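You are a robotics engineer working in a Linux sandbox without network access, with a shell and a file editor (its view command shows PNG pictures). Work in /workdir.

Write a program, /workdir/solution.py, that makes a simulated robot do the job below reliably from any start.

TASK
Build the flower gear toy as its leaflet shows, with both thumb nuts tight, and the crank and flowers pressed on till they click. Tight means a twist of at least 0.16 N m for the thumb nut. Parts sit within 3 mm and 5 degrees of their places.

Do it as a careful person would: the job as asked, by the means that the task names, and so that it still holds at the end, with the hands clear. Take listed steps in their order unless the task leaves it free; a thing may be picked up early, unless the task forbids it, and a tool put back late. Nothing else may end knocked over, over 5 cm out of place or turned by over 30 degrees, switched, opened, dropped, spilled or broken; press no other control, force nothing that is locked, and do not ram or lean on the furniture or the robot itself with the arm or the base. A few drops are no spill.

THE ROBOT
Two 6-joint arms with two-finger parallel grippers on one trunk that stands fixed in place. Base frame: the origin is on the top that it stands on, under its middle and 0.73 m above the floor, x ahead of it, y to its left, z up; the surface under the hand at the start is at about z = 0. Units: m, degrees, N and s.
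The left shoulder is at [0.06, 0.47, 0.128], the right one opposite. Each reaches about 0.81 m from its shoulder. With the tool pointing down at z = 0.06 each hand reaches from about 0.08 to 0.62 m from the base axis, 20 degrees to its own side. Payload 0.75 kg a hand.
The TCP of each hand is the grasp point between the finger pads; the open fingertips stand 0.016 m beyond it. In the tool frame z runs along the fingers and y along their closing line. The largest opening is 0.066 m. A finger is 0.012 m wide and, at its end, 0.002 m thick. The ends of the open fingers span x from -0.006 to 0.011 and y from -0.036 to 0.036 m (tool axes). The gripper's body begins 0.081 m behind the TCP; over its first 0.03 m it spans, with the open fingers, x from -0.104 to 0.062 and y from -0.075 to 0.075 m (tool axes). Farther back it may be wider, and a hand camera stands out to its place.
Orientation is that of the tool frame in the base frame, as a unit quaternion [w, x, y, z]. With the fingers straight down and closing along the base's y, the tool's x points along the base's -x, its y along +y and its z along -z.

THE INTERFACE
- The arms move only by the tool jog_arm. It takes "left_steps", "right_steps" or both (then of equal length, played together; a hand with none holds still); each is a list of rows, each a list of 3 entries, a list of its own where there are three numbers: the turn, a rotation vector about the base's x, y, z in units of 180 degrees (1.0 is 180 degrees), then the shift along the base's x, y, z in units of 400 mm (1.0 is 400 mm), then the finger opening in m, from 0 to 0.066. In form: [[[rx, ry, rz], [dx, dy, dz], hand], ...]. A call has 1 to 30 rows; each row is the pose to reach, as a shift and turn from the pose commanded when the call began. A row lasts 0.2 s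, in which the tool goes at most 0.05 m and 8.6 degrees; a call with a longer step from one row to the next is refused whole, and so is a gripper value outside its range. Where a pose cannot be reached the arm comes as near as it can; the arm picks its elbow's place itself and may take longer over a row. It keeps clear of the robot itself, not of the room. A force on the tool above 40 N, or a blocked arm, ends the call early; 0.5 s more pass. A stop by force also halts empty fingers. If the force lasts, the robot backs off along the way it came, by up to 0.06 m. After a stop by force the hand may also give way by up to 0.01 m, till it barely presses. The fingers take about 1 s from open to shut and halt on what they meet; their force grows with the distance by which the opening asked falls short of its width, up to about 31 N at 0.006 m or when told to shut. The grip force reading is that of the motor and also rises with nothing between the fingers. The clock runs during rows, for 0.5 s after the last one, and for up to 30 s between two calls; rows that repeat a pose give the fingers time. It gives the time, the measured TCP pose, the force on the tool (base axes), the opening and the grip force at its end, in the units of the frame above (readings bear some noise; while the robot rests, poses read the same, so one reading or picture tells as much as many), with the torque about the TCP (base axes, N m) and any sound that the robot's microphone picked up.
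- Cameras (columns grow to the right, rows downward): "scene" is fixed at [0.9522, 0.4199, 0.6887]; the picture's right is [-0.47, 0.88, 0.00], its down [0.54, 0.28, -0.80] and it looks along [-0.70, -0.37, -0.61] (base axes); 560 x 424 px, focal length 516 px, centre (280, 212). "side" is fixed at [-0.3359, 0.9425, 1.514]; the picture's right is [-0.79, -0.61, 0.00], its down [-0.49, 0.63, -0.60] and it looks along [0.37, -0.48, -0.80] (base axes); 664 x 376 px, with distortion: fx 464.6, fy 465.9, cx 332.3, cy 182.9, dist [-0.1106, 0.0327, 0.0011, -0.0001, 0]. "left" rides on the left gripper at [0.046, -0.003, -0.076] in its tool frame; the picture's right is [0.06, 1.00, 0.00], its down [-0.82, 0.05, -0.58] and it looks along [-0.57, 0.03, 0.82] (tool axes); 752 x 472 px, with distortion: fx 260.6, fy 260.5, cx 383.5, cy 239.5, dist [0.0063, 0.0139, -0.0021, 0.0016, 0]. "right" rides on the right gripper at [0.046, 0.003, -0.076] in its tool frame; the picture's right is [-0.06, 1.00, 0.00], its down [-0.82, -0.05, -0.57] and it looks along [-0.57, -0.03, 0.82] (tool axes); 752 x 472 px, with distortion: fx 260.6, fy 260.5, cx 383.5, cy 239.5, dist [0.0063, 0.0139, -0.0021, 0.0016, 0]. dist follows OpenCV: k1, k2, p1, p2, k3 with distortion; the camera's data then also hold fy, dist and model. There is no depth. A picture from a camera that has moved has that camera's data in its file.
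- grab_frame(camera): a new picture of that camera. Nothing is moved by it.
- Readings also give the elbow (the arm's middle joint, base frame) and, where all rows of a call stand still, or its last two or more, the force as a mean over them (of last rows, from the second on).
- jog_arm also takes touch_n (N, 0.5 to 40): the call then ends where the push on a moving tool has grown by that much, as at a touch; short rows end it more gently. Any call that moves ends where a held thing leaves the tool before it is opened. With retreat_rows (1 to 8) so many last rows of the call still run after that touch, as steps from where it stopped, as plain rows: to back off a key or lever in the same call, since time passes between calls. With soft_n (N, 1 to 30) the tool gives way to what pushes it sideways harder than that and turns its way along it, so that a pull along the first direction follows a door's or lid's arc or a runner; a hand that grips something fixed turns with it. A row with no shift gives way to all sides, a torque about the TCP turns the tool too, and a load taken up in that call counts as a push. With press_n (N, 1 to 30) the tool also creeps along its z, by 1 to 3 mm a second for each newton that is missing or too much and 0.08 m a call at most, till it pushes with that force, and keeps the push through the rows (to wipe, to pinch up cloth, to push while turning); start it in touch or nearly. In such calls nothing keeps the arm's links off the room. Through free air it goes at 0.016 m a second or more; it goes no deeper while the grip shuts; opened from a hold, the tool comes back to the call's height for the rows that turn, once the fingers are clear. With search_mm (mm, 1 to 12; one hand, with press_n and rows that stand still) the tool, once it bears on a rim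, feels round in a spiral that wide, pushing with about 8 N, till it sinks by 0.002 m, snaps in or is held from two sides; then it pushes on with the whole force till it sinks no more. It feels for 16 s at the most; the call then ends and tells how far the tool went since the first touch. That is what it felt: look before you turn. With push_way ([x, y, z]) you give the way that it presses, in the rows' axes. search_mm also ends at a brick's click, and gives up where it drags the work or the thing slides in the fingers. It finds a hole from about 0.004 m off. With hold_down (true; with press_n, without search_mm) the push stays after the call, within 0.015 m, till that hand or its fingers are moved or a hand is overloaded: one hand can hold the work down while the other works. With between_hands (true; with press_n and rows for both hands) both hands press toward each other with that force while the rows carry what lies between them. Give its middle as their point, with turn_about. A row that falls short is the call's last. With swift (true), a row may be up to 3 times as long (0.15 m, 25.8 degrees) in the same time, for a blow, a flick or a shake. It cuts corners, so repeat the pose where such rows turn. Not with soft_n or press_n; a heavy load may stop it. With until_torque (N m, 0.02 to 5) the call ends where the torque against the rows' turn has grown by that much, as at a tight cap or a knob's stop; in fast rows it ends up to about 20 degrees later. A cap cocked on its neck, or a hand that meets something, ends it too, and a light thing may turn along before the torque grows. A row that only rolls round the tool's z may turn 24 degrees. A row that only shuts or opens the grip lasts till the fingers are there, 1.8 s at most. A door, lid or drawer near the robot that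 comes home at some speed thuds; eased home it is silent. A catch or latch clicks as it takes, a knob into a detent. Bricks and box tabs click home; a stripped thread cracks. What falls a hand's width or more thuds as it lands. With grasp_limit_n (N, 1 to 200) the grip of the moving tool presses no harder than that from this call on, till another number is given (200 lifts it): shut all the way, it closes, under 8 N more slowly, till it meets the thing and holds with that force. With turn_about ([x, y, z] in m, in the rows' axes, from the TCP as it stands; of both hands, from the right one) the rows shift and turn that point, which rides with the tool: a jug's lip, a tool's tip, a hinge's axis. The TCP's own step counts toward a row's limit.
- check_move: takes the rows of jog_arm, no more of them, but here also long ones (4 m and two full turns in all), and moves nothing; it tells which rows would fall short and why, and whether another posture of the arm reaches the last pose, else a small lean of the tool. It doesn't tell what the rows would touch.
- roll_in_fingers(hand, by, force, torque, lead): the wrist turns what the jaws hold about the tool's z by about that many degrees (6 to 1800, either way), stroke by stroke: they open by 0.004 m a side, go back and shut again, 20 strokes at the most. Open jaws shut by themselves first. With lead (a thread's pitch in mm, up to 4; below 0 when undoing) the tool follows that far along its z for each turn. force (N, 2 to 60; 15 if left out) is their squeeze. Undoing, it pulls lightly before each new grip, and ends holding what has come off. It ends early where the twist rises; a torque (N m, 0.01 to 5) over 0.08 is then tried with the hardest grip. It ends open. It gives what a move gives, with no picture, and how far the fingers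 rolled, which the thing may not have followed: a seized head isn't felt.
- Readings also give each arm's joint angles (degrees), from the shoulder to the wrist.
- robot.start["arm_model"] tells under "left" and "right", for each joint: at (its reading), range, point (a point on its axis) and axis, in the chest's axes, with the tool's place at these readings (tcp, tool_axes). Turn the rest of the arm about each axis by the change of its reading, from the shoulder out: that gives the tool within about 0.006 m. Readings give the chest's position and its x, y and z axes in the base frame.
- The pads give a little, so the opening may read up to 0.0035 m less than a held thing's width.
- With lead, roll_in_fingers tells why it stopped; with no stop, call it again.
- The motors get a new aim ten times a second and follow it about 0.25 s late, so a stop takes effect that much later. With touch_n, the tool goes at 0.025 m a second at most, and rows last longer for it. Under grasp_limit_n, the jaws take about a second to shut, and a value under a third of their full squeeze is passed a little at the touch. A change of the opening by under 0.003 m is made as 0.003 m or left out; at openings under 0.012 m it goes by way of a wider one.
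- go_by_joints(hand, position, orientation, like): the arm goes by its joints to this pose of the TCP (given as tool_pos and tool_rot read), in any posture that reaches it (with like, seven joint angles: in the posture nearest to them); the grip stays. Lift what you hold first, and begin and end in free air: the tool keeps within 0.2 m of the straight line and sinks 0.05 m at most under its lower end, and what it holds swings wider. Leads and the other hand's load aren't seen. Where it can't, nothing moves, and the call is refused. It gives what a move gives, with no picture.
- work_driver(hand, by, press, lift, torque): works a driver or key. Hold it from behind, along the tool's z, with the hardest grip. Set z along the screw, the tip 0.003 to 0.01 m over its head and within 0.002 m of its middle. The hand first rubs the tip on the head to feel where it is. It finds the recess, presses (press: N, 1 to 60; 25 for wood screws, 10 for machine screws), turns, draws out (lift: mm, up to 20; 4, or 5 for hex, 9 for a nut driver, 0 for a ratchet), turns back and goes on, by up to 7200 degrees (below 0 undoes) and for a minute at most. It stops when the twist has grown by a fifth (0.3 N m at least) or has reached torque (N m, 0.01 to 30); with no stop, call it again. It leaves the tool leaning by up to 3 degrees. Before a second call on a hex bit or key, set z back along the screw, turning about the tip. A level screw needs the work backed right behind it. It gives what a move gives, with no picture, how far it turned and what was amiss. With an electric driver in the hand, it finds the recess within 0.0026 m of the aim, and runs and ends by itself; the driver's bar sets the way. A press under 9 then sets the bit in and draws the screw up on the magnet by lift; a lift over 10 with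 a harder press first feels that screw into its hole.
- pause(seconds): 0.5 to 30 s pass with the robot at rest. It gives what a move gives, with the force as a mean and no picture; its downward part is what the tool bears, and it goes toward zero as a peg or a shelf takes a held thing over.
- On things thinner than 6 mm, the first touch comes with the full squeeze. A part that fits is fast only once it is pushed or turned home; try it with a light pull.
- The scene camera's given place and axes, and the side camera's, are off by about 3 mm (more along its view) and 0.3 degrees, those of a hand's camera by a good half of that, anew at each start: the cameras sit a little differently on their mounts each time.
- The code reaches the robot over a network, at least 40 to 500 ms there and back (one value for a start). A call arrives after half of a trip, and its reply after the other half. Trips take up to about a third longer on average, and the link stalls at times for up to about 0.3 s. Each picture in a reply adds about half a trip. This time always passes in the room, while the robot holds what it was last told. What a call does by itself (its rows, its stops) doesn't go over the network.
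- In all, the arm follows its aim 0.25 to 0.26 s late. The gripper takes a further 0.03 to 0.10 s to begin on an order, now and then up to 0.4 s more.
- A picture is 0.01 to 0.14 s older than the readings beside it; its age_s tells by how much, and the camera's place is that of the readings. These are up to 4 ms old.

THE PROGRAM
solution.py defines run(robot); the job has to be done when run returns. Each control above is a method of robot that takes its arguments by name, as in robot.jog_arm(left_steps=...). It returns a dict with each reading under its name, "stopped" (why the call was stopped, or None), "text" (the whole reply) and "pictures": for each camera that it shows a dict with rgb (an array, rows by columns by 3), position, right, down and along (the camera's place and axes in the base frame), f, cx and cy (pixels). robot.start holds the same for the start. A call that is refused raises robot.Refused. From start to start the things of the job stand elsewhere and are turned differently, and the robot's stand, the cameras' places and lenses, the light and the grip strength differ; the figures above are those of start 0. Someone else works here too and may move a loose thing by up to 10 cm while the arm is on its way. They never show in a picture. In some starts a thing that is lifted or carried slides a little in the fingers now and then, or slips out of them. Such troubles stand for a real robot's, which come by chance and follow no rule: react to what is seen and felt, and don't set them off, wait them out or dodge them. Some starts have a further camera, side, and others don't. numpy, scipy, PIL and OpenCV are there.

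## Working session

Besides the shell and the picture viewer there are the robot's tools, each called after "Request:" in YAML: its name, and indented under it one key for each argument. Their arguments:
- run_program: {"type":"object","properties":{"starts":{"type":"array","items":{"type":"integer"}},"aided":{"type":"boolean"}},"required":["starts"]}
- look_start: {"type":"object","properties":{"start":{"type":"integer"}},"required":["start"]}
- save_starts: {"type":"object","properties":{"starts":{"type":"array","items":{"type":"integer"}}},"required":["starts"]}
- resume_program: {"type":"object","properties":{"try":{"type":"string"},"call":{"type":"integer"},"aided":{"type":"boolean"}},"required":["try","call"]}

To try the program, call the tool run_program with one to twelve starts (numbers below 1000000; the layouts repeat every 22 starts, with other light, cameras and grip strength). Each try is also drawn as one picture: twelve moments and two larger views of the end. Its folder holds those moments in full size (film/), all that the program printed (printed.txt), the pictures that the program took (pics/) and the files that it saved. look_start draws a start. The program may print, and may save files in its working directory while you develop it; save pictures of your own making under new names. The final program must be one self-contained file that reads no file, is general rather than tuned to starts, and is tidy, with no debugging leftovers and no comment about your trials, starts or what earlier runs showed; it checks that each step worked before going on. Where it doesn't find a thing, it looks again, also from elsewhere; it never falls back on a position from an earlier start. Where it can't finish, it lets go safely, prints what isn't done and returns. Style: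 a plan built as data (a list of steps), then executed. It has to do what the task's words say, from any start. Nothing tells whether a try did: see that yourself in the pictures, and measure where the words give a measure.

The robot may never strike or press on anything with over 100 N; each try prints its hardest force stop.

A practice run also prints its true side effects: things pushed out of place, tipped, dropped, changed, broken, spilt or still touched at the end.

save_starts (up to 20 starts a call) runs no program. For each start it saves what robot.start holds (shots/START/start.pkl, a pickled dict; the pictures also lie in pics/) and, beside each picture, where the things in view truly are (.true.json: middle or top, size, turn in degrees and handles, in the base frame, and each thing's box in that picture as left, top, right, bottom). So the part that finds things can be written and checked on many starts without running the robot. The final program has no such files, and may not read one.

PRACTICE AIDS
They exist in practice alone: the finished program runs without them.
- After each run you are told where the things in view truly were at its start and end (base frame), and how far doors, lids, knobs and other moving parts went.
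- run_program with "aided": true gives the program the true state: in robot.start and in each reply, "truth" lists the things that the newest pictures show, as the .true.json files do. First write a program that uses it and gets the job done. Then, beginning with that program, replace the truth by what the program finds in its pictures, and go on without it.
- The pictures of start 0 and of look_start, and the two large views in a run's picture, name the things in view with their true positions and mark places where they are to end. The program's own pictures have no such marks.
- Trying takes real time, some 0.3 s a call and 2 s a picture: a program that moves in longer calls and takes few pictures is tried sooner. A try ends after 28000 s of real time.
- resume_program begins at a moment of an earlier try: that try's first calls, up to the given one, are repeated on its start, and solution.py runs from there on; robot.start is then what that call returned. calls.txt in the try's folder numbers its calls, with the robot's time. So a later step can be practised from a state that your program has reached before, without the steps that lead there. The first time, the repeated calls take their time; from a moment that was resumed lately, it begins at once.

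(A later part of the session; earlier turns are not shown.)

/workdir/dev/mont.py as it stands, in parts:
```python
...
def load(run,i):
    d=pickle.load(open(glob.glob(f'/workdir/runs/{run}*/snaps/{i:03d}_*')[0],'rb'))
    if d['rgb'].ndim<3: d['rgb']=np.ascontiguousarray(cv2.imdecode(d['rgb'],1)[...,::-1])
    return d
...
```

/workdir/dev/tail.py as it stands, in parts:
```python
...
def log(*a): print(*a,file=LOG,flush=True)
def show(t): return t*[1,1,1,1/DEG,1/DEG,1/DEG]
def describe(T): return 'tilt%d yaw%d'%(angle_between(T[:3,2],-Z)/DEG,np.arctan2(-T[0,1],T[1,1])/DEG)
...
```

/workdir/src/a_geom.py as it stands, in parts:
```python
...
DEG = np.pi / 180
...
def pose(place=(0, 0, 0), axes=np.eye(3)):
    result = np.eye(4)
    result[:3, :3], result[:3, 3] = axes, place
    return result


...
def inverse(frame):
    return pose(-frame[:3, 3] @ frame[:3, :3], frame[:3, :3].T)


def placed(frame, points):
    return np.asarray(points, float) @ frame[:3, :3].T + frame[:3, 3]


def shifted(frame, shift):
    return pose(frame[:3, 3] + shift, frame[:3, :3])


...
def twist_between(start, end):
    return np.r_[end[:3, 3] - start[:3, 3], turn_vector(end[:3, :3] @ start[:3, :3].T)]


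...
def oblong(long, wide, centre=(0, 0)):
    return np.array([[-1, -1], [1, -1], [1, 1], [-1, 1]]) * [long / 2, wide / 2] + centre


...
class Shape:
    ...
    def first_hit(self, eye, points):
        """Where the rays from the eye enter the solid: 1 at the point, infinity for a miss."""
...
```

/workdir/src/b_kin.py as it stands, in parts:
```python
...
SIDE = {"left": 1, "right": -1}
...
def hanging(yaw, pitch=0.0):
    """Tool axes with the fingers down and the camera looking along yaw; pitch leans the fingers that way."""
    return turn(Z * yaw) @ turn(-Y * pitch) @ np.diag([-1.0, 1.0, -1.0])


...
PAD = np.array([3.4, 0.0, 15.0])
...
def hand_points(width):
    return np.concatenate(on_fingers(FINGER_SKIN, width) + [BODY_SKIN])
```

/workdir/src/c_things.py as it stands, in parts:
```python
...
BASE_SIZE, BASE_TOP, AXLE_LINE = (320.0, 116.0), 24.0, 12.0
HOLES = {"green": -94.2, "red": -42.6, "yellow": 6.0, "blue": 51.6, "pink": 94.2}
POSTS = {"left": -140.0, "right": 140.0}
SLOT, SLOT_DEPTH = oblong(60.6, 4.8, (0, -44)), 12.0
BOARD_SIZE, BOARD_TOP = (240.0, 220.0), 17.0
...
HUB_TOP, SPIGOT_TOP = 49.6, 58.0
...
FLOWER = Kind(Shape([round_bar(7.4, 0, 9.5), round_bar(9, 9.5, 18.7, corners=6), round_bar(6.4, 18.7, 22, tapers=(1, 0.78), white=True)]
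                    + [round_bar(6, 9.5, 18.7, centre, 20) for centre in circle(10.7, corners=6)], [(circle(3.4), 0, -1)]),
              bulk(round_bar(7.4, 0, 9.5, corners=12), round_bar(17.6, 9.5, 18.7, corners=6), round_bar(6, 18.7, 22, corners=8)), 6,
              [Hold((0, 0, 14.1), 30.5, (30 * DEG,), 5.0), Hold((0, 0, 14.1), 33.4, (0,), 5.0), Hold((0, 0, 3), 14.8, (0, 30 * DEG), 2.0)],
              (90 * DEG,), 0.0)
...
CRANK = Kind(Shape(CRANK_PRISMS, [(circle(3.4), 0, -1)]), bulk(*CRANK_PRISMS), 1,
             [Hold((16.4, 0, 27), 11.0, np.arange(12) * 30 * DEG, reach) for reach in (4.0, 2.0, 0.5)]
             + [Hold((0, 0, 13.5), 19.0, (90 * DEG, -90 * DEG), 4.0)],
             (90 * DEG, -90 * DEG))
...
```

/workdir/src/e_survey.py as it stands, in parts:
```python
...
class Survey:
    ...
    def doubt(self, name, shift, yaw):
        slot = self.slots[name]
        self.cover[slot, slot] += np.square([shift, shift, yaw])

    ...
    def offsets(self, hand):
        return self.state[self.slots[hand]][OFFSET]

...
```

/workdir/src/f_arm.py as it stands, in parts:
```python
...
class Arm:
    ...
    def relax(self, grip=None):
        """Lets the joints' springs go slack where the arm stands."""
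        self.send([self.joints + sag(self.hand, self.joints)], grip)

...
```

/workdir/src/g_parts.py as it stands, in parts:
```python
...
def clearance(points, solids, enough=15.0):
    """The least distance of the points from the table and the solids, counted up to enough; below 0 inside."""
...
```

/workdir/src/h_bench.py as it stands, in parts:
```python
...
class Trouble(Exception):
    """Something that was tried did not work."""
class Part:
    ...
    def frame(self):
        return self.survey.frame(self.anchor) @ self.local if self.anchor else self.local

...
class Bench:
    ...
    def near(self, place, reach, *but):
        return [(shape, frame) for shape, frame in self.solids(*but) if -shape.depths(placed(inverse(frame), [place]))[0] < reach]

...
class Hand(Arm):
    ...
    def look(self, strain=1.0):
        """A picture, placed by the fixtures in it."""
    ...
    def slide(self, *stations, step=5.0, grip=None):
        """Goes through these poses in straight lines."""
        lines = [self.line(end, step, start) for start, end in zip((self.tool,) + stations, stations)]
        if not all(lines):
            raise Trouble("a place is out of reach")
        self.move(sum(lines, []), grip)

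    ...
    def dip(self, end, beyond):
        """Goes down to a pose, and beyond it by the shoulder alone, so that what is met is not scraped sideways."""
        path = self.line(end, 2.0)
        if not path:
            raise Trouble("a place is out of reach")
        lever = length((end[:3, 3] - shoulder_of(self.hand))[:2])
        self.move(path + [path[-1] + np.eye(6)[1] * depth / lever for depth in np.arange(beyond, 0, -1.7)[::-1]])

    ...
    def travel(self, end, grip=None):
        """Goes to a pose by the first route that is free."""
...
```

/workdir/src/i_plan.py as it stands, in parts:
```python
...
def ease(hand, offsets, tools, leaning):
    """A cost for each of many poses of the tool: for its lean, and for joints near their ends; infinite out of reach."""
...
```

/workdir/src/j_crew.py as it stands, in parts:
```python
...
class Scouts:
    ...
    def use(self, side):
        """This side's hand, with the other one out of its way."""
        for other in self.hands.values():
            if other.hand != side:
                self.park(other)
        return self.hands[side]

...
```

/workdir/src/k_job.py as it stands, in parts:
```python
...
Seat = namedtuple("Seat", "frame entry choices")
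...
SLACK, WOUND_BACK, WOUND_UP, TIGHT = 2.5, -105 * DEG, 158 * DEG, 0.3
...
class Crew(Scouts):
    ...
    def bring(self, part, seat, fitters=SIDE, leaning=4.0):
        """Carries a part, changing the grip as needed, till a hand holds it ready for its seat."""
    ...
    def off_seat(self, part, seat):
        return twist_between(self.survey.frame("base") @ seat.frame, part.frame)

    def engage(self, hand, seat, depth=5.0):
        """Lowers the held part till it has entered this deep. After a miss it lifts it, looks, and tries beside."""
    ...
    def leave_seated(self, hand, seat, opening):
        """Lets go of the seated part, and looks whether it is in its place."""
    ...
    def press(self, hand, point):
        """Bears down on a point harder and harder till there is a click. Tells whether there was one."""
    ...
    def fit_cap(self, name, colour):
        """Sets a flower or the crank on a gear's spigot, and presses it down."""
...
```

```bash
cd /workdir; cat src/j_crew.py src/k_job.py
```

```text
from i_plan import *


# ---------------------------------------------------------------- both hands: looking over the table

# Places (x, y on the hand's own side, z), yaws and pitches of the tool.
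SETTLING_LOOKS = [((290, 60, 190), 0, 0), ((270, 20, 130), -50, 10), ((280, 60, 110), 30, -10), ((240, 120, 120), -100, 0)]
OVERVIEW = [((360, 150, 190), 0, 15), ((280, 200, 190), 0, 0), ((170, 130, 190), 0, 0), ((170, 330, 190), 0, 0),
            ((280, 330, 190), 0, 0), ((370, 330, 190), 0, 0), ((300, 450, 190), 0, 0)]
FIXTURE_REGIONS = {"base": (285, 0), "strip": (397, 0), "gear board": (310, 300), "flower board": (310, -345)}
SURE, PLAUSIBLE = 0.48, 0.33


class Scouts:
    def __init__(self, robot):
        self.robot, self.bench = robot, Bench()
        self.survey, self.parts = self.bench.survey, self.bench.parts
        self.hands = {side: Hand(robot, side, self.bench) for side in SIDE}

    def use(self, side):
        """This side's hand, with the other one out of its way."""
        for other in self.hands.values():
            if other.hand != side:
                self.park(other)
        return self.hands[side]

    def park(self, hand):
        if length(twist_between(hand.tool, parked(hand.hand))[:3]) > 30:
            hand.travel(parked(hand.hand))

    def look_from(self, hand, place, yaw, pitch):
        """One picture of the table from above. Fixtures that are not yet known are sought in it."""
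        side = SIDE[hand.hand]
        hand.travel(pose(np.multiply(place, (1, side, 1)), hanging(side * yaw * DEG, pitch * DEG)), OPEN)
        view = hand.look()
        for name, near in FIXTURE_REGIONS.items():
            shown = view.shows(placed(flat_pose(*near, -90 * DEG), FIXTURES[name].points)).mean()
            if name not in self.survey.known and shown > (0.4 if name in ("base", "strip") else 0.7) and abs(view.eye[1] - near[1]) < 160:
                self.survey.search(view, name, near)
                if not self.survey.locate(view, sorted(self.survey.known)).get(name):
                    self.survey.known.remove(name)
                log("found", name, name in self.survey.known, self.survey.state[self.survey.slots[name]])  #dbg
        view.pin = self.survey.pinned(view.pose)
        white = table_white(view, self.survey)
        if white is not None:
            self.bench.whites[hand.hand].append(white)
        return view

    def survey_table(self):
        """Finds the arms' errors, the fixtures, the leaflet and every part."""
        for hand in self.hands.values():
            hand.reset_aim()
        views = []
        for side in SIDE:
            hand = self.use(side)
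            hand.travel(pose((290, 60 * SIDE[side], 110), hanging(0)))
            for opening in (20.0, OPEN):
                hand.squeeze(opening)
                self.survey.seat_camera(Arm.look(hand))
            views += [self.look_from(hand, *station) for station in SETTLING_LOOKS + OVERVIEW]
        if set(FIXTURES) - self.survey.known:
            raise Trouble("not found: " + ", ".join(set(FIXTURES) - self.survey.known))
        for view in views:
            local, anchor = view.pin
            view.pose = self.survey.frame(anchor) @ local if anchor else local
        for colour, place in zip(HOLES, AXLE_STORE):
            self.parts[f"{colour} axle"].put(pose(place), "gear board")
        self.parts["sign"].put(pose(SIGN_STORE), "flower board")
        self.parts["strip"].put(pose(REST_TOP * Z), "strip")
        self.bench.others["rest"] = (REST, self.survey.frame("strip"))
        self.bench.others["leaflet"] = (LEAFLET, find_leaflet(views, self.bench.solids()[:3] + [(STRIP.bulk, self.parts["strip"].frame)]))
        self.find_parts(views)
        nuts = [self.parts[f"{side} nut"] for side in POSTS]
        if all(nut.local is not None for nut in nuts) and nuts[0].middle[1] < nuts[1].middle[1]:
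            for nut, frame in zip(nuts, (nuts[1].frame, nuts[0].frame)):
                nut.leave(frame)

    def close_views(self, spot, count=3):
        """Pictures of a spot from nearby, from sides as far apart as the arm and the room allow."""
        hand = self.use("left" if spot[1] > 0 else "right")
        yaws, tools = np.arange(0, 360, 20) * DEG, []
        for yaw in yaws:
            eye = spot + 150 * (np.cos(30 * DEG) * Z - np.sin(30 * DEG) * heading(yaw))
            axes = hanging(yaw, 15 * DEG)
            tools.append(pose(eye - axes @ CAMERA_SEAT[hand.hand][:3, 3], axes))
        costs = ease(hand.hand, self.survey.offsets(hand.hand), np.array(tools), 0)
        costs[[clearance(placed(tool, hand_points(OPEN)), self.bench.solids()) < 12 for tool in tools]] = np.inf
        chosen = []
        while len(chosen) < count and np.isfinite(costs.min()):
            chosen.append(np.argmin(costs))
            costs = costs + 8 * np.maximum(1 - np.abs(wrapped(yaws - yaws[chosen[-1]])) / (110 * DEG), 0)
        views = []
        for index in sorted(chosen, key=lambda k: hand.joints_for(tools[k])[5]):
            hand.travel(tools[index], OPEN)
            views.append(hand.look())
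        return views

    def missing(self, tint):
        return [part for part in self.parts.values() if part.tint == tint and part.local is None]

    def find_at(self, parts, views, spot):
        """Puts down the one of these parts that lies at a spot, if one does. Closer pictures are added to the views."""
        worth, part, frame = self.bench.identify(parts, views, spot)
        if worth < SURE:
            views += self.close_views(spot)
            worth, part, frame = self.bench.identify(parts, views, spot)
        log("spot", spot, "%.2f" % worth, part and part.name, frame is not None and (placed(frame, part.kind.shape.middle), round(angle_between(frame[:3, 2], Z) / DEG)))  #dbg
        if worth > PLAUSIBLE:
            part.leave(frame)

    def find_parts(self, views):
        """Seeks every coloured part whose place is not known."""
        for tint in TINTS:
            tried = [placed(self.survey.frame("base"), (u, AXLE_LINE, 30)) for u in POSTS.values()]
            while self.missing(tint) and len(tried) < 8:
                leaflet, stand = self.bench.others["leaflet"]
                spots = [spot for spot in coloured_spots(views, self.bench.masks(views, tint), (70, 570), (-610, 610))
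                         if all(length((spot - other)[:2]) > 20 for other in tried)
                         and not (leaflet.depths(placed(inverse(stand), spot - np.outer((-6, 25, 60, 100), X))) > 0).any()]
                if not spots:
                    break
                tried.append(spots[0])
                self.find_at(self.missing(tint), views, spots[0])

    def find(self, part):
        """Seeks a part that is not where it was, on the whole table."""
        views = []
        for side in sorted(SIDE, key=lambda side: -length(twist_between(self.hands[side].tool, parked(side))[:3])):
            views += [self.look_from(self.use(side), *station) for station in SETTLING_LOOKS[:1] + OVERVIEW]
            self.find_parts(views)
            if part.local is not None:
                return
        raise Trouble(f"the {part.name} was not found")
from j_crew import *


# ---------------------------------------------------------------- both hands: handling the parts

# A part's pose in the base when it is home, how high above that it meets its counterpart, and the number of turns
# about its axis that do as well.
Seat = namedtuple("Seat", "frame entry choices")
LYING = np.r_[2.0, 2.0, 0.7, 2 * DEG, 2 * DEG, 3 * DEG]
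HELD = np.r_[1.5, 0.3, 1.0, 1 * DEG, 3 * DEG, 3 * DEG]
SLACK, WOUND_BACK, WOUND_UP, TIGHT = 2.5, -105 * DEG, 158 * DEG, 0.3


class Guess:
    """Where an opening truly is, beside its measured place, in view of the misses so far."""

    def __init__(self):
        self.places = np.stack(np.meshgrid(*[np.arange(-3.6, 3.7, 0.3)] * 2, [0.0]), -1).reshape(-1, 3)
        self.odds = 1 / (1 + (self.places ** 2).sum(1) / 2) ** 3

    def chances(self, landing, catch):
        return 1 / (1 + (((self.places - landing * [1, 1, 0]) ** 2).sum(-1) / catch ** 2) ** 2)

    def best(self):
        return self.places[np.argmax(self.chances(self.places[:, None], 1.2) @ self.odds)]

    def missed(self, landing):
        self.odds = self.odds * (1 - 0.85 * self.chances(landing, 1.0))


class Crew(Scouts):
    def pick(self, hand, part, leg):
        """Takes a part, and lifts it clear."""
        part.put(part.local @ inverse(part.frame) @ leg.start, part.anchor)
        part.failed.append(leg.start @ leg.grip.tool)
        hand.travel(backed(part.frame @ leg.grip.tool), leg.opening[0])
        view = hand.look()
        if part.tint:
            frame, agrees = hand.study(view, part, LYING, 8)
            log("  before", "%.2f" % agrees, show(twist_between(part.frame, frame)))  #dbg
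            if agrees < PLAUSIBLE:
                part.put(None)
                raise Trouble(f"the {part.name} is not where it was")
            part.leave(frame)
        target = part.frame @ leg.grip.tool
        hand.slide(backed(target, 16), target)
        missed = twist_between(np.eye(4), inverse(target) @ hand.tool)
        hand.squeeze(0)
        log("  grasp", show(missed), "width", hand.width, leg.grip.hold.width)  #dbg
        if not leg.grip.hold.width - 3.6 < hand.width < leg.grip.hold.width + 2:
            raise Trouble(f"the fingers did not close on the {part.name}")
        grasp = leg.grip.tool @ nudged(np.eye(4), missed * [1, 0, 1, 0, 1, 1])
        hand.held, hand.in_hand, hand.leg = part, inverse(grasp), leg
        if part.kind is STRIP:
            self.survey.known.discard("strip")
        hand.slide(shifted(hand.tool, 22 * Z), step=4.0)

    def study_held(self, hand, spreads=HELD):
        """Takes a picture, and measures in it how the held part sits in the fingers."""
        view = hand.look()
        if hand.held.kind is not AXLE:
            frame, agrees = hand.study(view, hand.held, spreads, 6, hand.tool @ pose(PAD - 4 * Z))
            log("  held", "%.2f" % agrees, show(twist_between(hand.in_hand, inverse(hand.tool) @ frame)))  #dbg
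            if agrees > 0.2:
                hand.in_hand = inverse(hand.tool) @ frame
                hand.carry()

    def release(self, hand, opening):
        hand.squeeze(opening)
        hand.held = None
        hand.slide(backed(hand.tool), step=6.0)

    def lay(self, hand, part, leg):
        """Lays the held part down, and sees how it has come to rest."""
        floor = placed(leg.end, part.kind.shape.points)[:, 2].min()  #dbg
        hand.travel(shifted(leg.end, 20 * Z) @ inverse(hand.in_hand))
        self.study_held(hand)
        hand.dip(shifted(leg.end, 0.5 * Z) @ inverse(hand.in_hand), 3.0)
        log("  laid at", placed(part.frame, part.kind.shape.points)[:, 2].min() - floor, hand.reply[hand.hand + "_force"])  #dbg
        self.release(hand, leg.opening[1] + 4)
        spot, view = part.middle, hand.look()
        frame, agrees = hand.study(view, part, LYING, 6)
        log("  lies", "%.2f" % agrees, show(twist_between(part.frame, frame)))  #dbg
        part.leave(frame)
        if agrees < SURE:
            part.put(None)
            self.find_at([part], [view], spot)

    def bring(self, part, seat, fitters=SIDE, leaning=4.0):
        """Carries a part, changing the grip as needed, till a hand holds it ready for its seat."""
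        for hand in self.hands.values():
            if hand.held is part:
                return hand, hand.leg, seat._replace(frame=seat.frame @ flat_pose(0, 0, yaw_of(inverse(self.survey.frame("base") @ seat.frame) @ hand.leg.end)))
        for legs in range(6):
            if part.local is None:
                self.find(part)
            goals = self.survey.frame("base") @ seat.frame @ spins(seat.choices)
            leg = Planner(self.bench, part, goals, fitters, leaning, 4.0 + 3 * legs).first_leg()
            if leg is None:
                raise Trouble(f"the {part.name} cannot be grasped")
            log(" leg", leg.hand, "hold", leg.grip.hold.width, "from", leg.start[:3, 3], describe(leg.start @ leg.grip.tool), "to", leg.end[:3, 3], describe(leg.end @ leg.grip.tool), leg.opening)  #dbg
            hand = self.use(leg.hand)
            self.pick(hand, part, leg)
            if leg.outcome is None:
                return hand, leg, seat._replace(frame=inverse(self.survey.frame("base")) @ leg.end)
            self.lay(hand, part, leg)
        raise Trouble(f"the {part.name} could not be turned the right way up")

    def over_seat(self, hand, seat, height, beside=0):
        return shifted(self.survey.frame("base") @ seat.frame, height * Z + beside) @ inverse(hand.in_hand)

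    def off_seat(self, part, seat):
        return twist_between(self.survey.frame("base") @ seat.frame, part.frame)

    def engage(self, hand, seat, depth=5.0):
        """Lowers the held part till it has entered this deep. After a miss it lifts it, looks, and tries beside."""
        part, guess, drift = hand.held, Guess(), 0 * Z
        hand.travel(self.over_seat(hand, seat, seat.entry + 22))
        self.study_held(hand)
        for _ in range(12):
            aim = guess.best()
            hand.slide(self.over_seat(hand, seat, seat.entry + 12, aim - drift), step=3.0)
            self.study_held(hand, HELD / 2)
            hand.dip(self.over_seat(hand, seat, seat.entry - 3, aim - drift), 5.0)
            log("  peck", aim[:2], show(self.off_seat(part, seat)), hand.reply[hand.hand + "_force"])  #dbg
            if 2.5 < seat.entry - self.off_seat(part, seat)[2] < depth:
                hand.bear(part.frame[:3, 3], 13.0)
                log("  bear", show(self.off_seat(part, seat)), hand.reply[hand.hand + "_force"])  #dbg
            landing = self.off_seat(part, seat)[:3]
            self.survey.doubt("base", 0.4, 0.15 * DEG)
            if seat.entry - landing[2] > depth:
                return
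            guess.missed(landing)
            drift = drift + 0.3 * (landing - aim) * [1, 1, 0]
        raise Trouble(f"the {part.name} does not go into its place")

    def lower(self, hand, seat, twist):
        """Takes the engaged part down to its seat. Where it catches, it is twisted to and fro by this angle."""
        part = hand.held
        for swing in (0, 0, twist, 1.5 * twist):
            off = self.off_seat(part, seat)
            beside, height = off[:3] * [0.7, 0.7, 0], max(off[2] - 5, 0)
            swings = [shifted(self.survey.frame("base") @ seat.frame @ flat_pose(0, 0, side * swing), height * Z + beside)
                      @ inverse(hand.in_hand) for side in (1, -1) if swing]
            if swings:
                hand.slide(*swings, step=2.0)
            hand.dip(self.over_seat(hand, seat, -1.0, beside), 4.0)
            log("  down", show(self.off_seat(part, seat)), hand.reply[hand.hand + "_force"])  #dbg
            self.survey.doubt("base", 0.5, 0.2 * DEG)
            if self.off_seat(part, seat)[2] < SLACK:
                return
        raise Trouble(f"the {part.name} does not go down")

    def leave_seated(self, hand, seat, opening):
        """Lets go of the seated part, and looks whether it is in its place."""
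        part = hand.held
        hand.relax()
        self.release(hand, opening)
        part.put(seat.frame, "base")
        frame, agrees = hand.study(hand.look(), part, LYING * [0.5, 0.5, 3, 1, 1, 1], 5)
        log("  seated", "%.2f" % agrees, show(twist_between(self.survey.frame("base") @ seat.frame, frame)))  #dbg
        if part.tint:
            part.put(inverse(self.survey.frame("base")) @ frame, "base")

    def mount(self, part, seat, twist):
        hand, leg, seat = self.bring(part, seat)
        self.engage(hand, seat)
        self.lower(hand, seat, twist)
        self.leave_seated(hand, seat, leg.opening[1])

    def fit_axle(self, colour):
        self.mount(self.parts[f"{colour} axle"], Seat(pose((HOLES[colour], AXLE_LINE, 10)), 14, 24), 5 * DEG)

    def fit_gear(self, colour):
        """Its teeth are turned to fall between those of the neighbours that are there."""
        order = list(HOLES)
        neighbours = [other for other in order if abs(order.index(other) - order.index(colour)) == 1
                      and self.parts[f"{other} gear"].anchor == "base"]
        phase = np.angle(sum(-np.exp(-1j * TEETH[other] * yaw_of(self.parts[f"{other} gear"].local)) for other in neighbours))
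        seat = Seat(flat_pose(HOLES[colour], AXLE_LINE, phase / TEETH[colour], BASE_TOP), 20, TEETH[colour])
        self.mount(self.parts[f"{colour} gear"], seat, 7 * DEG)

    def fit_strip(self):
        self.mount(self.parts["strip"], Seat(pose((0, AXLE_LINE, POST_TOP)), STUD_TOP - POST_TOP, 1), 0.7 * DEG)

    def start_nut(self, side):
        """Sets a nut on its stud with the wrist wound back, and gives it the first turn."""
        part = self.parts[f"{side} nut"]
        seat = Seat(pose((POSTS[side], AXLE_LINE, NUT_SEAT)), STUD_TOP - NUT_SEAT, 12)
        hand, leg, seat = self.bring(part, seat, [side], 400.0)
        rolled = -SIDE[side] * hand.joints_for(self.over_seat(hand, seat, 0))[5]
        seat = seat._replace(frame=seat.frame @ flat_pose(0, 0, rolled - WOUND_BACK))
        for _ in range(3):
            self.engage(hand, seat, 1.3)
            before = self.off_seat(part, seat)[2]
            if hand.roll(WOUND_UP, 12.0, until_torque=0.15):
                hand.reset_aim()
            height = self.off_seat(part, seat)[2]
            log("  first turn", before, height, hand.rolled / DEG)  #dbg
            if hand.rolled > WOUND_UP - 10 * DEG and height < min(THREAD_LENGTH + 0.3, before - 0.3):
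                break
            hand.roll(WOUND_BACK - 10 * DEG, 12.0)
        else:
            raise Trouble(f"the {part.name} does not take the thread")
        hand.relax()
        hand.squeeze(leg.opening[1])
        hand.held = None
        part.put(shifted(seat.frame, (THREAD_LENGTH - 0.75 * THREAD_PITCH) * Z), "base")
        hand.roll(WOUND_BACK)
        if not self.see_nut(hand, part):
            part.put(None)
            raise Trouble(f"the {part.name} did not stay on its stud")

    def see_nut(self, hand, part):
        """Measures how high a nut stands on its stud. Tells whether it was seen there."""
        self.survey.doubt("base", 1.5, 0.5 * DEG)
        view = hand.look()
        part.put(inverse(self.survey.frame("base")) @ best_spin(NUT, part.frame, [view], []), "base")
        frame, agrees = hand.study(view, part, np.r_[0.4, 0.4, 1.0, 1 * DEG, 1 * DEG, 10 * DEG], 6)
        log("  nut", "%.2f" % agrees, part.local[2, 3] - NUT_SEAT, frame[2, 3] - NUT_SEAT)  #dbg
        if agrees > PLAUSIBLE:
            part.local[2, 3] = frame[2, 3]
        return agrees > PLAUSIBLE

    def wrench(self, hand):
        """Winds the wrist up, little by little, against a nut that has stopped. Tells whether it bore the twist."""
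        twists = [0.0]
        while len(twists) < 16 and np.mean(twists[-2:]) < TIGHT and hand.rolled < WOUND_UP + 5 * DEG:
            hand.roll(-SIDE[hand.hand] * hand.aim[5] + 1.0 * DEG)
            twists.append(hand.twist)
        log("   twists", np.array(twists), hand.rolled / DEG)  #dbg
        return np.mean(twists[-2:]) >= TIGHT

    def tighten_nut(self, side):
        """Runs a nut down stroke by stroke, the last of the way slowly, and tries its twist."""
        part, hand, hold = self.parts[f"{side} nut"], self.use(side), NUT.holds[0]
        for _ in range(16):
            axes = turn_onto(hand.tool[:3, 2], -Z) @ hand.tool[:3, :3]
            hand.slide(pose(part.frame[:3, 3] + (hold.centre[2] + PAD[2] - hold.reach) * Z, axes), step=1.0)
            hand.relax(0)
            quick = min(WOUND_BACK + (part.local[2, 3] - NUT_SEAT - 0.9) / THREAD_PITCH * 2 * np.pi, WOUND_UP)
            stopped = quick > WOUND_BACK + 30 * DEG and hand.roll(quick, until_torque=0.15)
            if not stopped and quick < WOUND_UP:
                stopped = hand.roll(WOUND_UP - 10 * DEG, 4.0, until_torque=0.1)
            part.local[2, 3] -= THREAD_PITCH * (hand.rolled - WOUND_BACK) / (2 * np.pi)
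            log("  stroke", hand.rolled / DEG, stopped, "%.2f" % hand.twist, hand.width)  #dbg
            tight = (stopped or hand.twist > 0.17) and self.wrench(hand)
            hand.squeeze(hold.width + 8)
            if stopped:
                hand.reset_aim()
            hand.roll(WOUND_BACK)
            self.see_nut(hand, part)
            if tight and part.local[2, 3] > NUT_SEAT + 1.2:
                raise Trouble(f"the {part.name} binds above its seat")
            if tight:
                return hand.slide(backed(hand.tool), step=6.0)
        raise Trouble(f"the {part.name} does not get tight")

    def press(self, hand, point):
        """Bears down on a point harder and harder till there is a click. Tells whether there was one."""
        for force in range(14, 41, 4):
            if hand.clicked:
                break
            if hand.bear(point, force):
                hand.reset_aim()
                break
            log("  press", force, hand.clicked, hand.tool[2, 3], hand.reply[hand.hand + "_force"], hand.width)  #dbg
        return hand.clicked

    def fit_cap(self, name, colour):
        """Sets a flower or the crank on a gear's spigot, and presses it down."""
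        part = self.parts[name]
        hand, leg, seat = self.bring(part, Seat(pose((HOLES[colour], AXLE_LINE, HUB_TOP)), SPIGOT_TOP - HUB_TOP, 24))
        hand.clicked = False
        self.engage(hand, seat, 4.0)
        part.fast = self.press(hand, part.frame[:3, 3])
        log("  pressed", show(self.off_seat(part, seat)))  #dbg
        self.leave_seated(hand, seat, leg.opening[1])

    def fit_sign(self):
        self.mount(self.parts["sign"], Seat(pose((*SLOT.mean(0), BASE_TOP - SLOT_DEPTH)), SLOT_DEPTH, 1), 1 * DEG)

    def recover(self):
        """Brings the hands clear after a trouble. A part that can be taken anew is put back where it lay."""
        for hand in self.hands.values():
            hand.relax()
            if hand.held and hand.width < 0.3 * hand.leg.grip.hold.width:
                hand.held.put(None)
                hand.held = None
            if hand.tool[2, 3] < CRUISE - 40:
                if not hand.held:
                    hand.squeeze(hand.width + 8)
                hand.slide(shifted(hand.tool, 30 * Z) if hand.held else backed(hand.tool), step=6.0)
            if hand.held and hand.held.tint:
                self.lay(hand, hand.held, hand.leg._replace(end=hand.leg.start, opening=hand.leg.opening[::-1]))

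    def do(self, action, *details):
        """Carries out one step of the plan, with new tries after troubles."""
        for attempt in range(6):
            try:
                if attempt:
                    self.recover()
                return getattr(self, action)(*details)
            except (Trouble, self.robot.Refused) as trouble:
                print(f"{action} {details}: {trouble}")
                log("TROUBLE", action, details, "call", self.robot.calls, trouble)  #dbg
        raise Trouble("it was tried six times")


PLAN = ([("survey_table",)] + [("fit_axle", colour) for colour in HOLES]
        + [("fit_gear", colour) for colour in ("red", "blue", "green", "yellow", "pink")] + [("fit_strip",)]
        + [(action, side) for side in ("right", "left") for action in ("start_nut", "tighten_nut")]
        + [("fit_cap", f"{colour} flower", colour) for colour in ("blue", "red", "yellow", "pink")]
        + [("fit_cap", "crank", "green"), ("fit_sign",)])
```

```bash
cd /workdir; grep -v 'look ' runs/028_start2/log.txt | cut -c1-200; ls runs/028_start2; python3 - <<'E'
import json,glob
f=sorted(glob.glob('/workdir/shots/2/pics/*scene*.true.json'))[0]
d=json.load(open(f))
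for t in (d if isinstance(d,list) else d.get('things',d)):
    print(str(t)[:230])
E
```

```text
STEP 20 fit_cap ['crank', 'green'] call 519 t 895.5 real 0 cpu 1
  plan 19.4 2 legs, checks 57
 leg right hold 11.0 from [ 367.91 -168.89   10.34] tilt9 yaw-7 to [ 277.  -298.8   26.5] tilt0 yaw0 (24.0, 19.0)
  before 0.57 [-0.72 -0.48 -2.07 -0.01 -3.11 -1.05]
  grasp [-0.56  0.2  -1.07  0.26 -0.23 -0.17] width 9.5 11.0
  held 0.72 [ 0.17  0.02 -0.81 -0.41  1.64 -0.32]
  laid at -0.4450434543683741 [1.5, 1.2, 7.9]
  lies 0.59 [ 0.86 -1.53  1.86  4.11  0.98  1.  ]
  plan 20.1 1 legs, checks 16
 leg right hold 11.0 from [ 277.18 -300.74   25.87] tilt46 yaw1 to [290.96  69.6   49.6 ] tilt45 yaw14 (24.0, 19.0)
  before 0.73 [-0.86  0.17  0.19  2.85 -0.47 -0.03]
  grasp [ 1.18 -0.95 -1.55  0.36  0.39  0.  ] width 9.5 11.0
  held 0.66 [-3.01  0.08  2.31 -0.58 -6.93 -0.94]
  held 0.66 [-0.1  -0.01  0.15 -0.1  -0.29 -0.17]
  peck [-0. -0.] [ 2.47  1.09  8.33  0.12 -0.59  0.01] [0.1, 2.5, 8.9]
  held 0.68 [ 0.68  0.18 -0.6  -0.28  1.7   0.17]
  peck [-0. -0.] [-0.16 -0.65  1.41 -0.34  0.18 -0.42] [0.4, 1.2, 4.5]
  press 14 False 91.09938570363354 [0.0, -2.3, 8.2] 9.5
  press 18 False 91.01475302077749 [1.6, 2.1, 13.8] 9.5
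  press 22 False 90.67196404038637 [0.1, -2.8, 14.6] 9.5
  press 26 False 88.91173392126622 [-0.5, -3.8, 18.2] 9.799999999999999
  press 30 False 88.73207432476799 [-0.1, -5.6, 22.5] 10.1
  press 34 False 88.51383990868942 [1.8, -4.0, 25.3] 10.1
   >> 550 jog_arm heard: snap
  press 38 True 88.28836247214522 [1.3, -4.6, 28.4] 10.5
  pressed [ -4.51 -10.09  -3.72  -6.56  -0.26   2.49]
  seated 0.72 [ 1.39 -0.37 -0.6   0.57 -0.96 -3.14]
STEP 21 fit_sign [] call 554 t 953.1 real 81 cpu 4
  plan 5.7 1 legs, checks 2
 leg right hold 4.0 from [ 241.35 -400.5     5.  ] tilt0 yaw90 to [234.04 -24.06  12.  ] tilt0 yaw88 (17.0, 12.0)
  grasp [ 0.1  -0.19 -1.02  0.2  -0.01  0.02] width 2.8 4.0
  held 0.74 [-0.08 -0.37  0.57  0.21  1.24  0.81]
  held 0.57 [ 0.35  0.26 -0.19 -0.21 -0.16  0.46]
  peck [-0. -0.] [ 1.84  1.23 14.45  0.49 -0.4   0.07] [-2.5, -7.9, 14.9]
  held 0.61 [ 0.24 -0.02  0.14 -0.1   0.05 -0.35]
  peck [-0. -0.] [-0.45 -0.    6.36 -0.03  0.06 -0.14] [0.9, 2.3, 3.4]
  down [-0.13  0.88  0.55  0.09 -0.29  0.18] [-1.9, -0.1, 11.7]
  seated 0.76 [ 0.33 -0.66 -2.26 -0.73 -0.62  0.45]
END call 572 real 123 cpu 5 MB 139
calls.txt
film
film.png
log.pkl
log.txt
pics
printed.txt
snaps
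solution.py
state20.pkl
state21.pkl
state22.pkl
{'name': 'gear toy base', 'centre': [0.28, -0.025, 0.027], 'size': [0.32, 0.116, 0.054], 'yaw': -90.0, 'tilt': 0, 'foot_top_z': [0.0, 0.055], 'box': [195, 231, 342, 296]}
{'name': 'green hub gear', 'centre': [0.287, 0.243, 0.034], 'size': [0.047, 0.047, 0.034], 'yaw': -85.0, 'tilt': 0, 'foot_top_z': [0.017, 0.051], 'box': [369, 235, 390, 253]}
{'name': 'red hub gear', 'centre': [0.39, 0.393, 0.034], 'size': [0.065, 0.065, 0.034], 'yaw': 67.0, 'tilt': 0, 'foot_top_z': [0.017, 0.051], 'box': [444, 256, 476, 281]}
{'name': 'yellow hub gear', 'centre': [0.28, 0.356, 0.034], 'size': [0.041, 0.041, 0.034], 'yaw': -51.0, 'tilt': 0, 'foot_top_z': [0.017, 0.051], 'box': [414, 226, 433, 243]}
{'name': 'blue hub gear', 'centre': [0.371, 0.193, 0.034], 'size': [0.059, 0.059, 0.034], 'yaw': 33.0, 'tilt': 0, 'foot_top_z': [0.017, 0.051], 'box': [358, 263, 385, 287]}
{'name': 'pink hub gear', 'centre': [0.373, 0.295, 0.034], 'size': [0.035, 0.034, 0.034], 'yaw': -17.0, 'tilt': 0, 'foot_top_z': [0.017, 0.051], 'box': [407, 259, 424, 276]}
{'name': 'bridge strip', 'centre': [0.4, -0.025, 0.018], 'size': [0.31, 0.03, 0.007], 'yaw': -90.0, 'tilt': 0, 'foot_top_z': [0.014, 0.021], 'box': [202, 285, 350, 322]}
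{'name': 'gift sign', 'centre': [0.235, -0.4, 0.026], 'size': [0.06, 0.004, 0.042], 'yaw': -90.0, 'tilt': 0, 'foot_top_z': [0.005, 0.047], 'box': [81, 259, 113, 273]}
{'name': 'green crank', 'centre': [0.38, -0.179, 0.008], 'size': [0.032, 0.019, 0.036], 'yaw': -98.0, 'tilt': 90, 'foot_top_z': [-0.004, 0.02], 'box': [195, 300, 211, 319]}
{'name': 'red flower', 'centre': [0.391, -0.356, 0.028], 'size': [0.033, 0.033, 0.022], 'yaw': -135.0, 'tilt': 0, 'foot_top_z': [0.017, 0.039], 'box': [103, 313, 122, 331]}
{'name': 'yellow flower', 'centre': [0.303, -0.438, 0.028], 'size': [0.033, 0.033, 0.022], 'yaw': -135.0, 'tilt': 0, 'foot_top_z': [0.017, 0.039], 'box': [66, 285, 85, 301]}
{'name': 'blue flower', 'centre': [0.33, -0.375, 0.028], 'size': [0.033, 0.033, 0.022], 'yaw': 41.0, 'tilt': 0, 'foot_top_z': [0.017, 0.039], 'box': [96, 291, 114, 307]}
{'name': 'pink flower', 'centre': [0.276, -0.298, 0.028], 'size': [0.033, 0.033, 0.022], 'yaw': -90.0, 'tilt': 0, 'foot_top_z': [0.017, 0.039], 'box': [136, 266, 152, 281]}
{'name': 'thumb nut', 'centre': [0.185, -0.221, 0.007], 'size': [0.028, 0.028, 0.013], 'yaw': -46.0, 'tilt': 0, 'foot_top_z': [0.0, 0.013], 'box': [174, 240, 186, 251]}
{'name': 'thumb nut', 'centre': [0.204, -0.329, 0.024], 'size': [0.028, 0.028, 0.013], 'yaw': -15.0, 'tilt': 0, 'foot_top_z': [0.017, 0.03], 'box': [125, 247, 138, 259]}
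{'name': 'bridge rest', 'centre': [0.4, -0.025, 0.007], 'size': [0.248, 0.05, 0.014], 'yaw': -90.0, 'tilt': 0, 'foot_top_z': [0.0, 0.014], 'box': [217, 286, 337, 327]}
```

```bash
cd /workdir; python3 - <<'E'
import re
p='src/c_things.py'; s=open(p).read()
s=s.replace("oblong(60.6, 4.8, (0, -44)), 12.0","oblong(60.6, 4.8, (0, -44)), 14.0")
open(p,'w').write(s)
p='src/k_job.py'; s=open(p).read()
s=s.replace("SLACK, WOUND_BACK, WOUND_UP, TIGHT = 2.5,","SLACK, WOUND_BACK, WOUND_UP, TIGHT = 3.5,")
old=s[s.index("    def fit_cap(self"):s.index("    def fit_sign(self")]
new='''    def set_cap(self, name, colour):
        """Sets a flower or the crank on a gear's spigot. If it is held about its middle, it is pressed on at once."""
        part = self.parts[name]
        hand, leg, seat = self.bring(part, Seat(pose((HOLES[colour], AXLE_LINE, HUB_TOP)), SPIGOT_TOP - HUB_TOP, 24))
        hand.clicked = False
        self.engage(hand, seat, 4.0)
        part.fast = hand.clicked or leg.grip.hold.centre[0] == 0 and self.press(hand, part.frame[:3, 3], 30)
        log("  pressed", show(self.off_seat(part, seat)))  #dbg
        self.leave_seated(hand, seat, leg.opening[1])

    def fingertip_pose(self, point):
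        """The handiest way to set the shut fingertips on a point: the side, and the tool's pose."""
        tools = np.array([pose(point - axes @ PAD, axes) for yaw in range(0, 360, 15) for pitch in (-15, 0, 15)
                          for axes in [hanging(yaw * DEG, pitch * DEG)]])
        fingers, solids = hand_points(0), self.bench.near(point, 200)
        room = np.array([clearance(placed(tool, fingers[fingers[:, 2] < 8]), solids, 5.0) for tool in tools])
        costs = np.array([ease(side, self.survey.offsets(side), tools, 2.0) + 0.3 * (5 - room) ** 2 for side in SIDE])
        side, best = np.unravel_index(np.argmin(costs), costs.shape)
        log("  tip", list(SIDE)[side], describe(tools[best]), room[best], costs.min())  #dbg
        return list(SIDE)[side], tools[best]

    def click_cap(self, name):
        """Presses a flower or the crank home with the shut fingertips, unless it has clicked."""
        part = self.parts[name]
        if part.fast:
            return
        top = (0, 0, part.kind.shape.top_at_axis)
        side, tool = self.fingertip_pose(placed(part.frame, top))
        hand, tool = self.use(side), inverse(part.frame) @ tool
        hand.clicked = False
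        hand.travel(shifted(part.frame @ tool, 25 * Z), 0)
        hand.look()
        hand.slide(shifted(part.frame @ tool, 10 * Z), step=3.0)
        hand.dip(part.frame @ tool, 3.0)
        log("  tips", show(twist_between(part.frame @ tool, hand.tool)))  #dbg
        part.fast = self.press(hand, placed(hand.tool, PAD), 44)
        log("  tips", show(twist_between(part.frame @ tool, hand.tool)))  #dbg
        hand.relax()
        hand.slide(shifted(hand.tool, 30 * Z), step=6.0)
        self.survey.doubt("base", 0.5, 0.2 * DEG)
        if not part.fast:
            raise Trouble(f"the {name} did not click")

'''
s=s.replace(old,new)
s=s.replace('''    def press(self, hand, point):
        """Bears down on a point harder and harder till there is a click. Tells whether there was one."""
        for force in range(14, 41, 4):''','''    def press(self, hand, point, most):
        """Bears down on a point harder and harder till there is a click. Tells whether there was one."""
        for force in range(14, most + 1, 4):''')
s=s.replace('''        + [("fit_cap", f"{colour} flower", colour) for colour in ("blue", "red", "yellow", "pink")]
        + [("fit_cap", "crank", "green"), ("fit_sign",)])''','''        + [("fit_cap", f"{colour} flower", colour) for colour in ("blue", "red", "yellow", "pink")]
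        + [("fit_cap", "crank", "green"), ("fit_sign",)])''')
s=s.replace('''    def fit_sign(self):''','''    def fit_cap(self, name, colour):
        if self.parts[name].anchor != "base":
            self.set_cap(name, colour)
        self.click_cap(name)

    def fit_sign(self):''')
s=s.replace("top = (0, 0, part.kind.shape.top_at_axis)","top = 100 * Z * (1 - part.kind.shape.first_hit(100 * Z, np.zeros((1, 3)))[0])")
open(p,'w').write(s)
E
python3 - <<'E'
import sys; sys.path.insert(0,'/workdir/src')
from c_things import *
for k in (FLOWER,CRANK): print(100 * Z * (1 - k.shape.first_hit(100 * Z, np.zeros((1, 3)))[0]))
E
python3 dev/build.py resume=027_start2:20 stop=21
```

```text
[ 0.  0. 22.]
[ 0.  0. 18.]
1982 lines
```

Request:
resume_program:
  try: "027_start2"
  call: 519

```text
start 2: the program ran to its end; ended at 1061 s after 121 calls; force stops 1, the hardest at 40 N; side effects: none; picture: runs/029_start2/film.png
truly, at the start (base frame, m): gear toy base middle [0.28, -0.025, 0.027], turned -90.0 degrees; green hub gear middle [0.287, 0.243, 0.034], turned -85.0 degrees; red hub gear middle [0.39, 0.393, 0.034], turned 67.0 degrees; yellow hub gear middle [0.28, 0.356, 0.034], turned -51.0 degrees; blue hub gear middle [0.371, 0.193, 0.034], turned 33.0 degrees; pink hub gear middle [0.373, 0.295, 0.034], turned -17.0 degrees; bridge strip middle [0.4, -0.025, 0.018], turned -90.0 degrees; gift sign middle [0.235, -0.4, 0.026], turned -90.0 degrees; green crank middle [0.38, -0.179, 0.008], turned -98.0 degrees; red flower middle [0.391, -0.356, 0.028], turned -135.0 degrees; yellow flower middle [0.303, -0.438, 0.028], turned -135.0 degrees; blue flower middle [0.33, -0.375, 0.028], turned 41.0 degrees; pink flower middle [0.276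, -0.298, 0.028], turned -90.0 degrees; thumb nut middle [0.185, -0.221, 0.007], turned -46.0 degrees; thumb nut middle [0.204, -0.329, 0.024], turned -15.0 degrees; bridge rest middle [0.4, -0.025, 0.007], turned -90.0 degrees
truly, at the end (base frame, m): gear toy base middle [0.274, -0.024, 0.027], turned -91.0 degrees; green hub gear middle [0.288, 0.07, 0.041], turned -105.0 degrees; red hub gear middle [0.287, 0.018, 0.041], turned 18.0 degrees; yellow hub gear middle [0.286, -0.03, 0.041], turned -75.0 degrees; blue hub gear middle [0.284, -0.076, 0.041], turned 8.0 degrees; pink hub gear middle [0.283, -0.119, 0.041], turned -72.0 degrees; bridge strip middle [0.285, -0.024, 0.041], turned -91.0 degrees; gift sign middle [0.235, -0.4, 0.026], turned -90.0 degrees; green crank middle [0.29, 0.064, 0.068], turned -71.0 degrees; red flower middle [0.287, 0.018, 0.06], turned -105.0 degrees; yellow flower middle [0.286, -0.03, 0.06], turned -106.0 degrees; blue flower middle [0.284, -0.076, 0.06], turned 14.0 degrees; pink flower middle [0.283, -0.119, 0.06], turned -64.0 degrees; thumb nut middle [0.289, 0.116, 0.051], turned 177.0 degrees; thumb nut middle [0.282, -0.164, 0.051], turned 116.0 degrees; bridge rest middle [0.4, -0.025, 0.007], turned -90.0 degrees
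fit_cap ('crank', 'green'): the crank did not click
fit_cap ('crank', 'green'): the crank did not click
fit_cap ('crank', 'green'): the crank did not click
fit_cap ('crank', 'green'): the crank did not click
fit_cap ('crank', 'green'): the crank did not click
fit_cap ('crank', 'green'): the crank did not click
FAILED at step 20 fit_cap ['crank', 'green'] Trouble('it was tried six times')
```

```bash
cd /workdir; grep -v 'look ' runs/029_start2/log.txt | cut -c1-170 | head -60; ls runs/029_start2/snaps; cat dev/mont.py
```

```text
STEP 20 fit_cap ['crank', 'green'] call 519 t 895.5 real 0 cpu 0
  plan 19.4 2 legs, checks 57
 leg right hold 11.0 from [ 367.91 -168.89   10.34] tilt9 yaw-7 to [ 277.  -298.8   26.5] tilt0 yaw0 (24.0, 19.0)
  before 0.62 [-0.69 -0.6  -2.03 -0.12 -2.42 -0.86]
  grasp [-0.65  0.09 -0.68  0.24 -0.29 -0.14] width 9.5 11.0
  held 0.70 [ 0.07  0.11 -0.91 -0.69  1.33 -0.16]
  laid at -1.5343756767803214 [-2.3, -1.8, 6.8]
  lies 0.57 [ 1.19 -1.3   1.62  3.6   1.    0.21]
  plan 20.2 1 legs, checks 20
 leg right hold 11.0 from [ 277.43 -301.08   25.71] tilt46 yaw0 to [290.94  69.6   49.6 ] tilt45 yaw14 (24.0, 19.0)
  before 0.73 [-0.84  0.2   0.23  2.67 -0.77 -0.04]
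  grasp [ 1.53 -0.9  -1.82  0.52  0.04 -0.02] width 9.5 11.0
  held 0.70 [-1.08  0.57 -0.51 -0.95 -0.2   0.27]
  held 0.71 [-0.   -0.05  0.06 -0.11 -0.06 -0.37]
  peck [-0. -0.] [-0.37 -0.15  1.59 -0.31 -0.03  0.13] [0.4, -0.1, 3.8]
  pressed [-0.37 -0.15  1.59 -0.31 -0.03  0.13]
  seated 0.67 [ 1.14 -0.96  1.44  0.26 -0.22 -1.69]
  tip left tilt14 yaw-75 4.561784393270648 0.5737735732389729
  tips [ 0.05 -0.07  1.11 -0.23 -0.24  0.05]
  press 14 False 84.92092332597824 [-1.1, 1.5, 9.3] 0.0
  press 18 False 84.6162035179103 [1.0, -2.5, 12.5] 0.0
  press 22 False 84.73509177565866 [2.5, -4.4, 15.9] 0.0
  press 26 False 84.71515955771046 [1.6, -3.2, 18.1] 0.0
  press 30 False 84.25857179687475 [0.3, -0.9, 19.9] 0.0
  press 34 False 83.94150673460756 [2.6, -4.0, 23.5] 0.0
  press 38 False 83.35539720472931 [3.6, -5.5, 29.9] 0.0
  press 42 False 82.57727852471061 [2.1, -4.7, 29.9] 0.0
  tips [-9.06 14.22 -1.83  4.65  2.71 -0.44]
TROUBLE fit_cap ('crank', 'green') call 559 the crank did not click
  tip left tilt14 yaw-75 4.561654279503519 0.573724239636384
  tips [ 0.97 -1.14  1.16 -0.19 -0.22  0.  ]
  press 14 False 85.53651783442518 [-0.6, 0.8, 9.4] 0.0
  press 18 False 85.2259915904245 [2.4, -3.2, 11.2] 0.0
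  press 22 False 85.14144912935497 [2.3, -4.2, 14.6] 0.0
  press 26 False 84.78866710947835 [0.4, -1.0, 17.6] 0.0
  press 30 False 84.89759132703338 [1.6, -2.1, 20.1] 0.0
  press 34 False 84.43537122582251 [1.4, -2.8, 24.8] 0.0
  press 38 False 84.157183909751 [2.0, -4.0, 26.3] 0.0
  press 42 False 83.68379998128955 [1.9, -4.4, 29.7] 0.0
  tips [-5.37 11.03 -0.72  4.47  2.45 -0.33]
TROUBLE fit_cap ('crank', 'green') call 575 the crank did not click
  tip left tilt14 yaw-75 4.563438257497647 0.5732480477222908
  tips [ 0.3  -0.85  1.46 -0.21 -0.27 -0.32]
  press 14 False 85.50001759851787 [1.5, -2.7, 10.4] 0.0
  press 18 False 85.10116782989748 [0.0, 0.3, 13.2] 0.0
  press 22 False 84.9797909902624 [2.6, -4.4, 16.7] 0.0
  press 26 False 84.97764748121656 [2.2, -5.4, 17.1] 0.0
  press 30 False 85.19037230096762 [2.0, -2.9, 19.6] 0.0
  press 34 False 84.77894450178727 [0.7, -3.1, 22.7] 0.0
  press 38 False 84.32793027819832 [1.1, -1.0, 25.5] 0.0
   >> 589 jog_arm stops so far: 1, the hardest at 40 N | stopped in row 3 (left hand): the force on the tool passed its limit at 40 N (the readings are from after the sto
   >> 590 go_by_joints stops so far: 1, the hardest at 40 N
  tips [-4.73  7.42  0.83  3.01  1.64 -1.07]
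   >> 591 jog_arm stops so far: 1, the hardest at 40 N
   >> 592 jog_arm stops so far: 1, the hardest at 40 N
TROUBLE fit_cap ('crank', 'green') call 592 the crank did not click
   >> 593 jog_arm stops so far: 1, the hardest at 40 N
   >> 594 jog_arm stops so far: 1, the hardest at 40 N
  tip left tilt14 yaw-75 4.564001921226118 0.5730715507112845
   >> 595 jog_arm stops so far: 1, the hardest at 40 N
000_right.pkl
001_right.pkl
002_right.pkl
003_right.pkl
004_right.pkl
005_right.pkl
006_right.pkl
007_left.pkl
008_left.pkl
009_left.pkl
010_left.pkl
011_left.pkl
012_left.pkl
import sys,glob,pickle,cv2,numpy as np
def mont(ims,cols,out,labels=None):
    ims=[np.ascontiguousarray(i) for i in ims]
    h=max(i.shape[0] for i in ims); w=max(i.shape[1] for i in ims)
    rows=(len(ims)+cols-1)//cols
    M=np.zeros((rows*h,cols*w,3),np.uint8)
    for k,i in enumerate(ims):
        i=i.copy()
        if labels: cv2.putText(i,str(labels[k]),(3,14),0,0.5,(255,0,255),1)
        M[k//cols*h:k//cols*h+i.shape[0],k%cols*w:k%cols*w+i.shape[1]]=i
    cv2.imwrite(out,M[...,::-1])
def load(run,i):
    d=pickle.load(open(glob.glob(f'/workdir/runs/{run}*/snaps/{i:03d}_*')[0],'rb'))
    if d['rgb'].ndim<3: d['rgb']=np.ascontiguousarray(cv2.imdecode(d['rgb'],1)[...,::-1])
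    return d
if __name__=='__main__':
    run=sys.argv[1]; idx=eval(sys.argv[2]); cols=int(sys.argv[3]); crop=eval(sys.argv[4]) if len(sys.argv)>4 else (0,0,752,472); sc=float(sys.argv[5]) if len(sys.argv)>5 else 1
    ims=[load(run,i)['rgb'][crop[1]:crop[3],crop[0]:crop[2]] for i in idx]
    if sc!=1: ims=[cv2.resize(i,None,fx=sc,fy=sc,interpolation=cv2.INTER_CUBIC if sc>1 else cv2.INTER_AREA) for i in ims]
    mont(ims,cols,'/workdir/tmp/a.png',list(idx))
```

```bash
cd /workdir; python3 dev/mont.py 029 "[5,6,7,8,9,12]" 3 "(200,100,560,400)" 1.2; python3 - <<'E'
import pickle
L=pickle.load(open('/workdir/runs/029_start2/log.pkl','rb'))
for c,n,kw,r in L:
    if r.get('heard'): print(c,n,r['heard'])
E
```

```text
623 jog_arm snap
```

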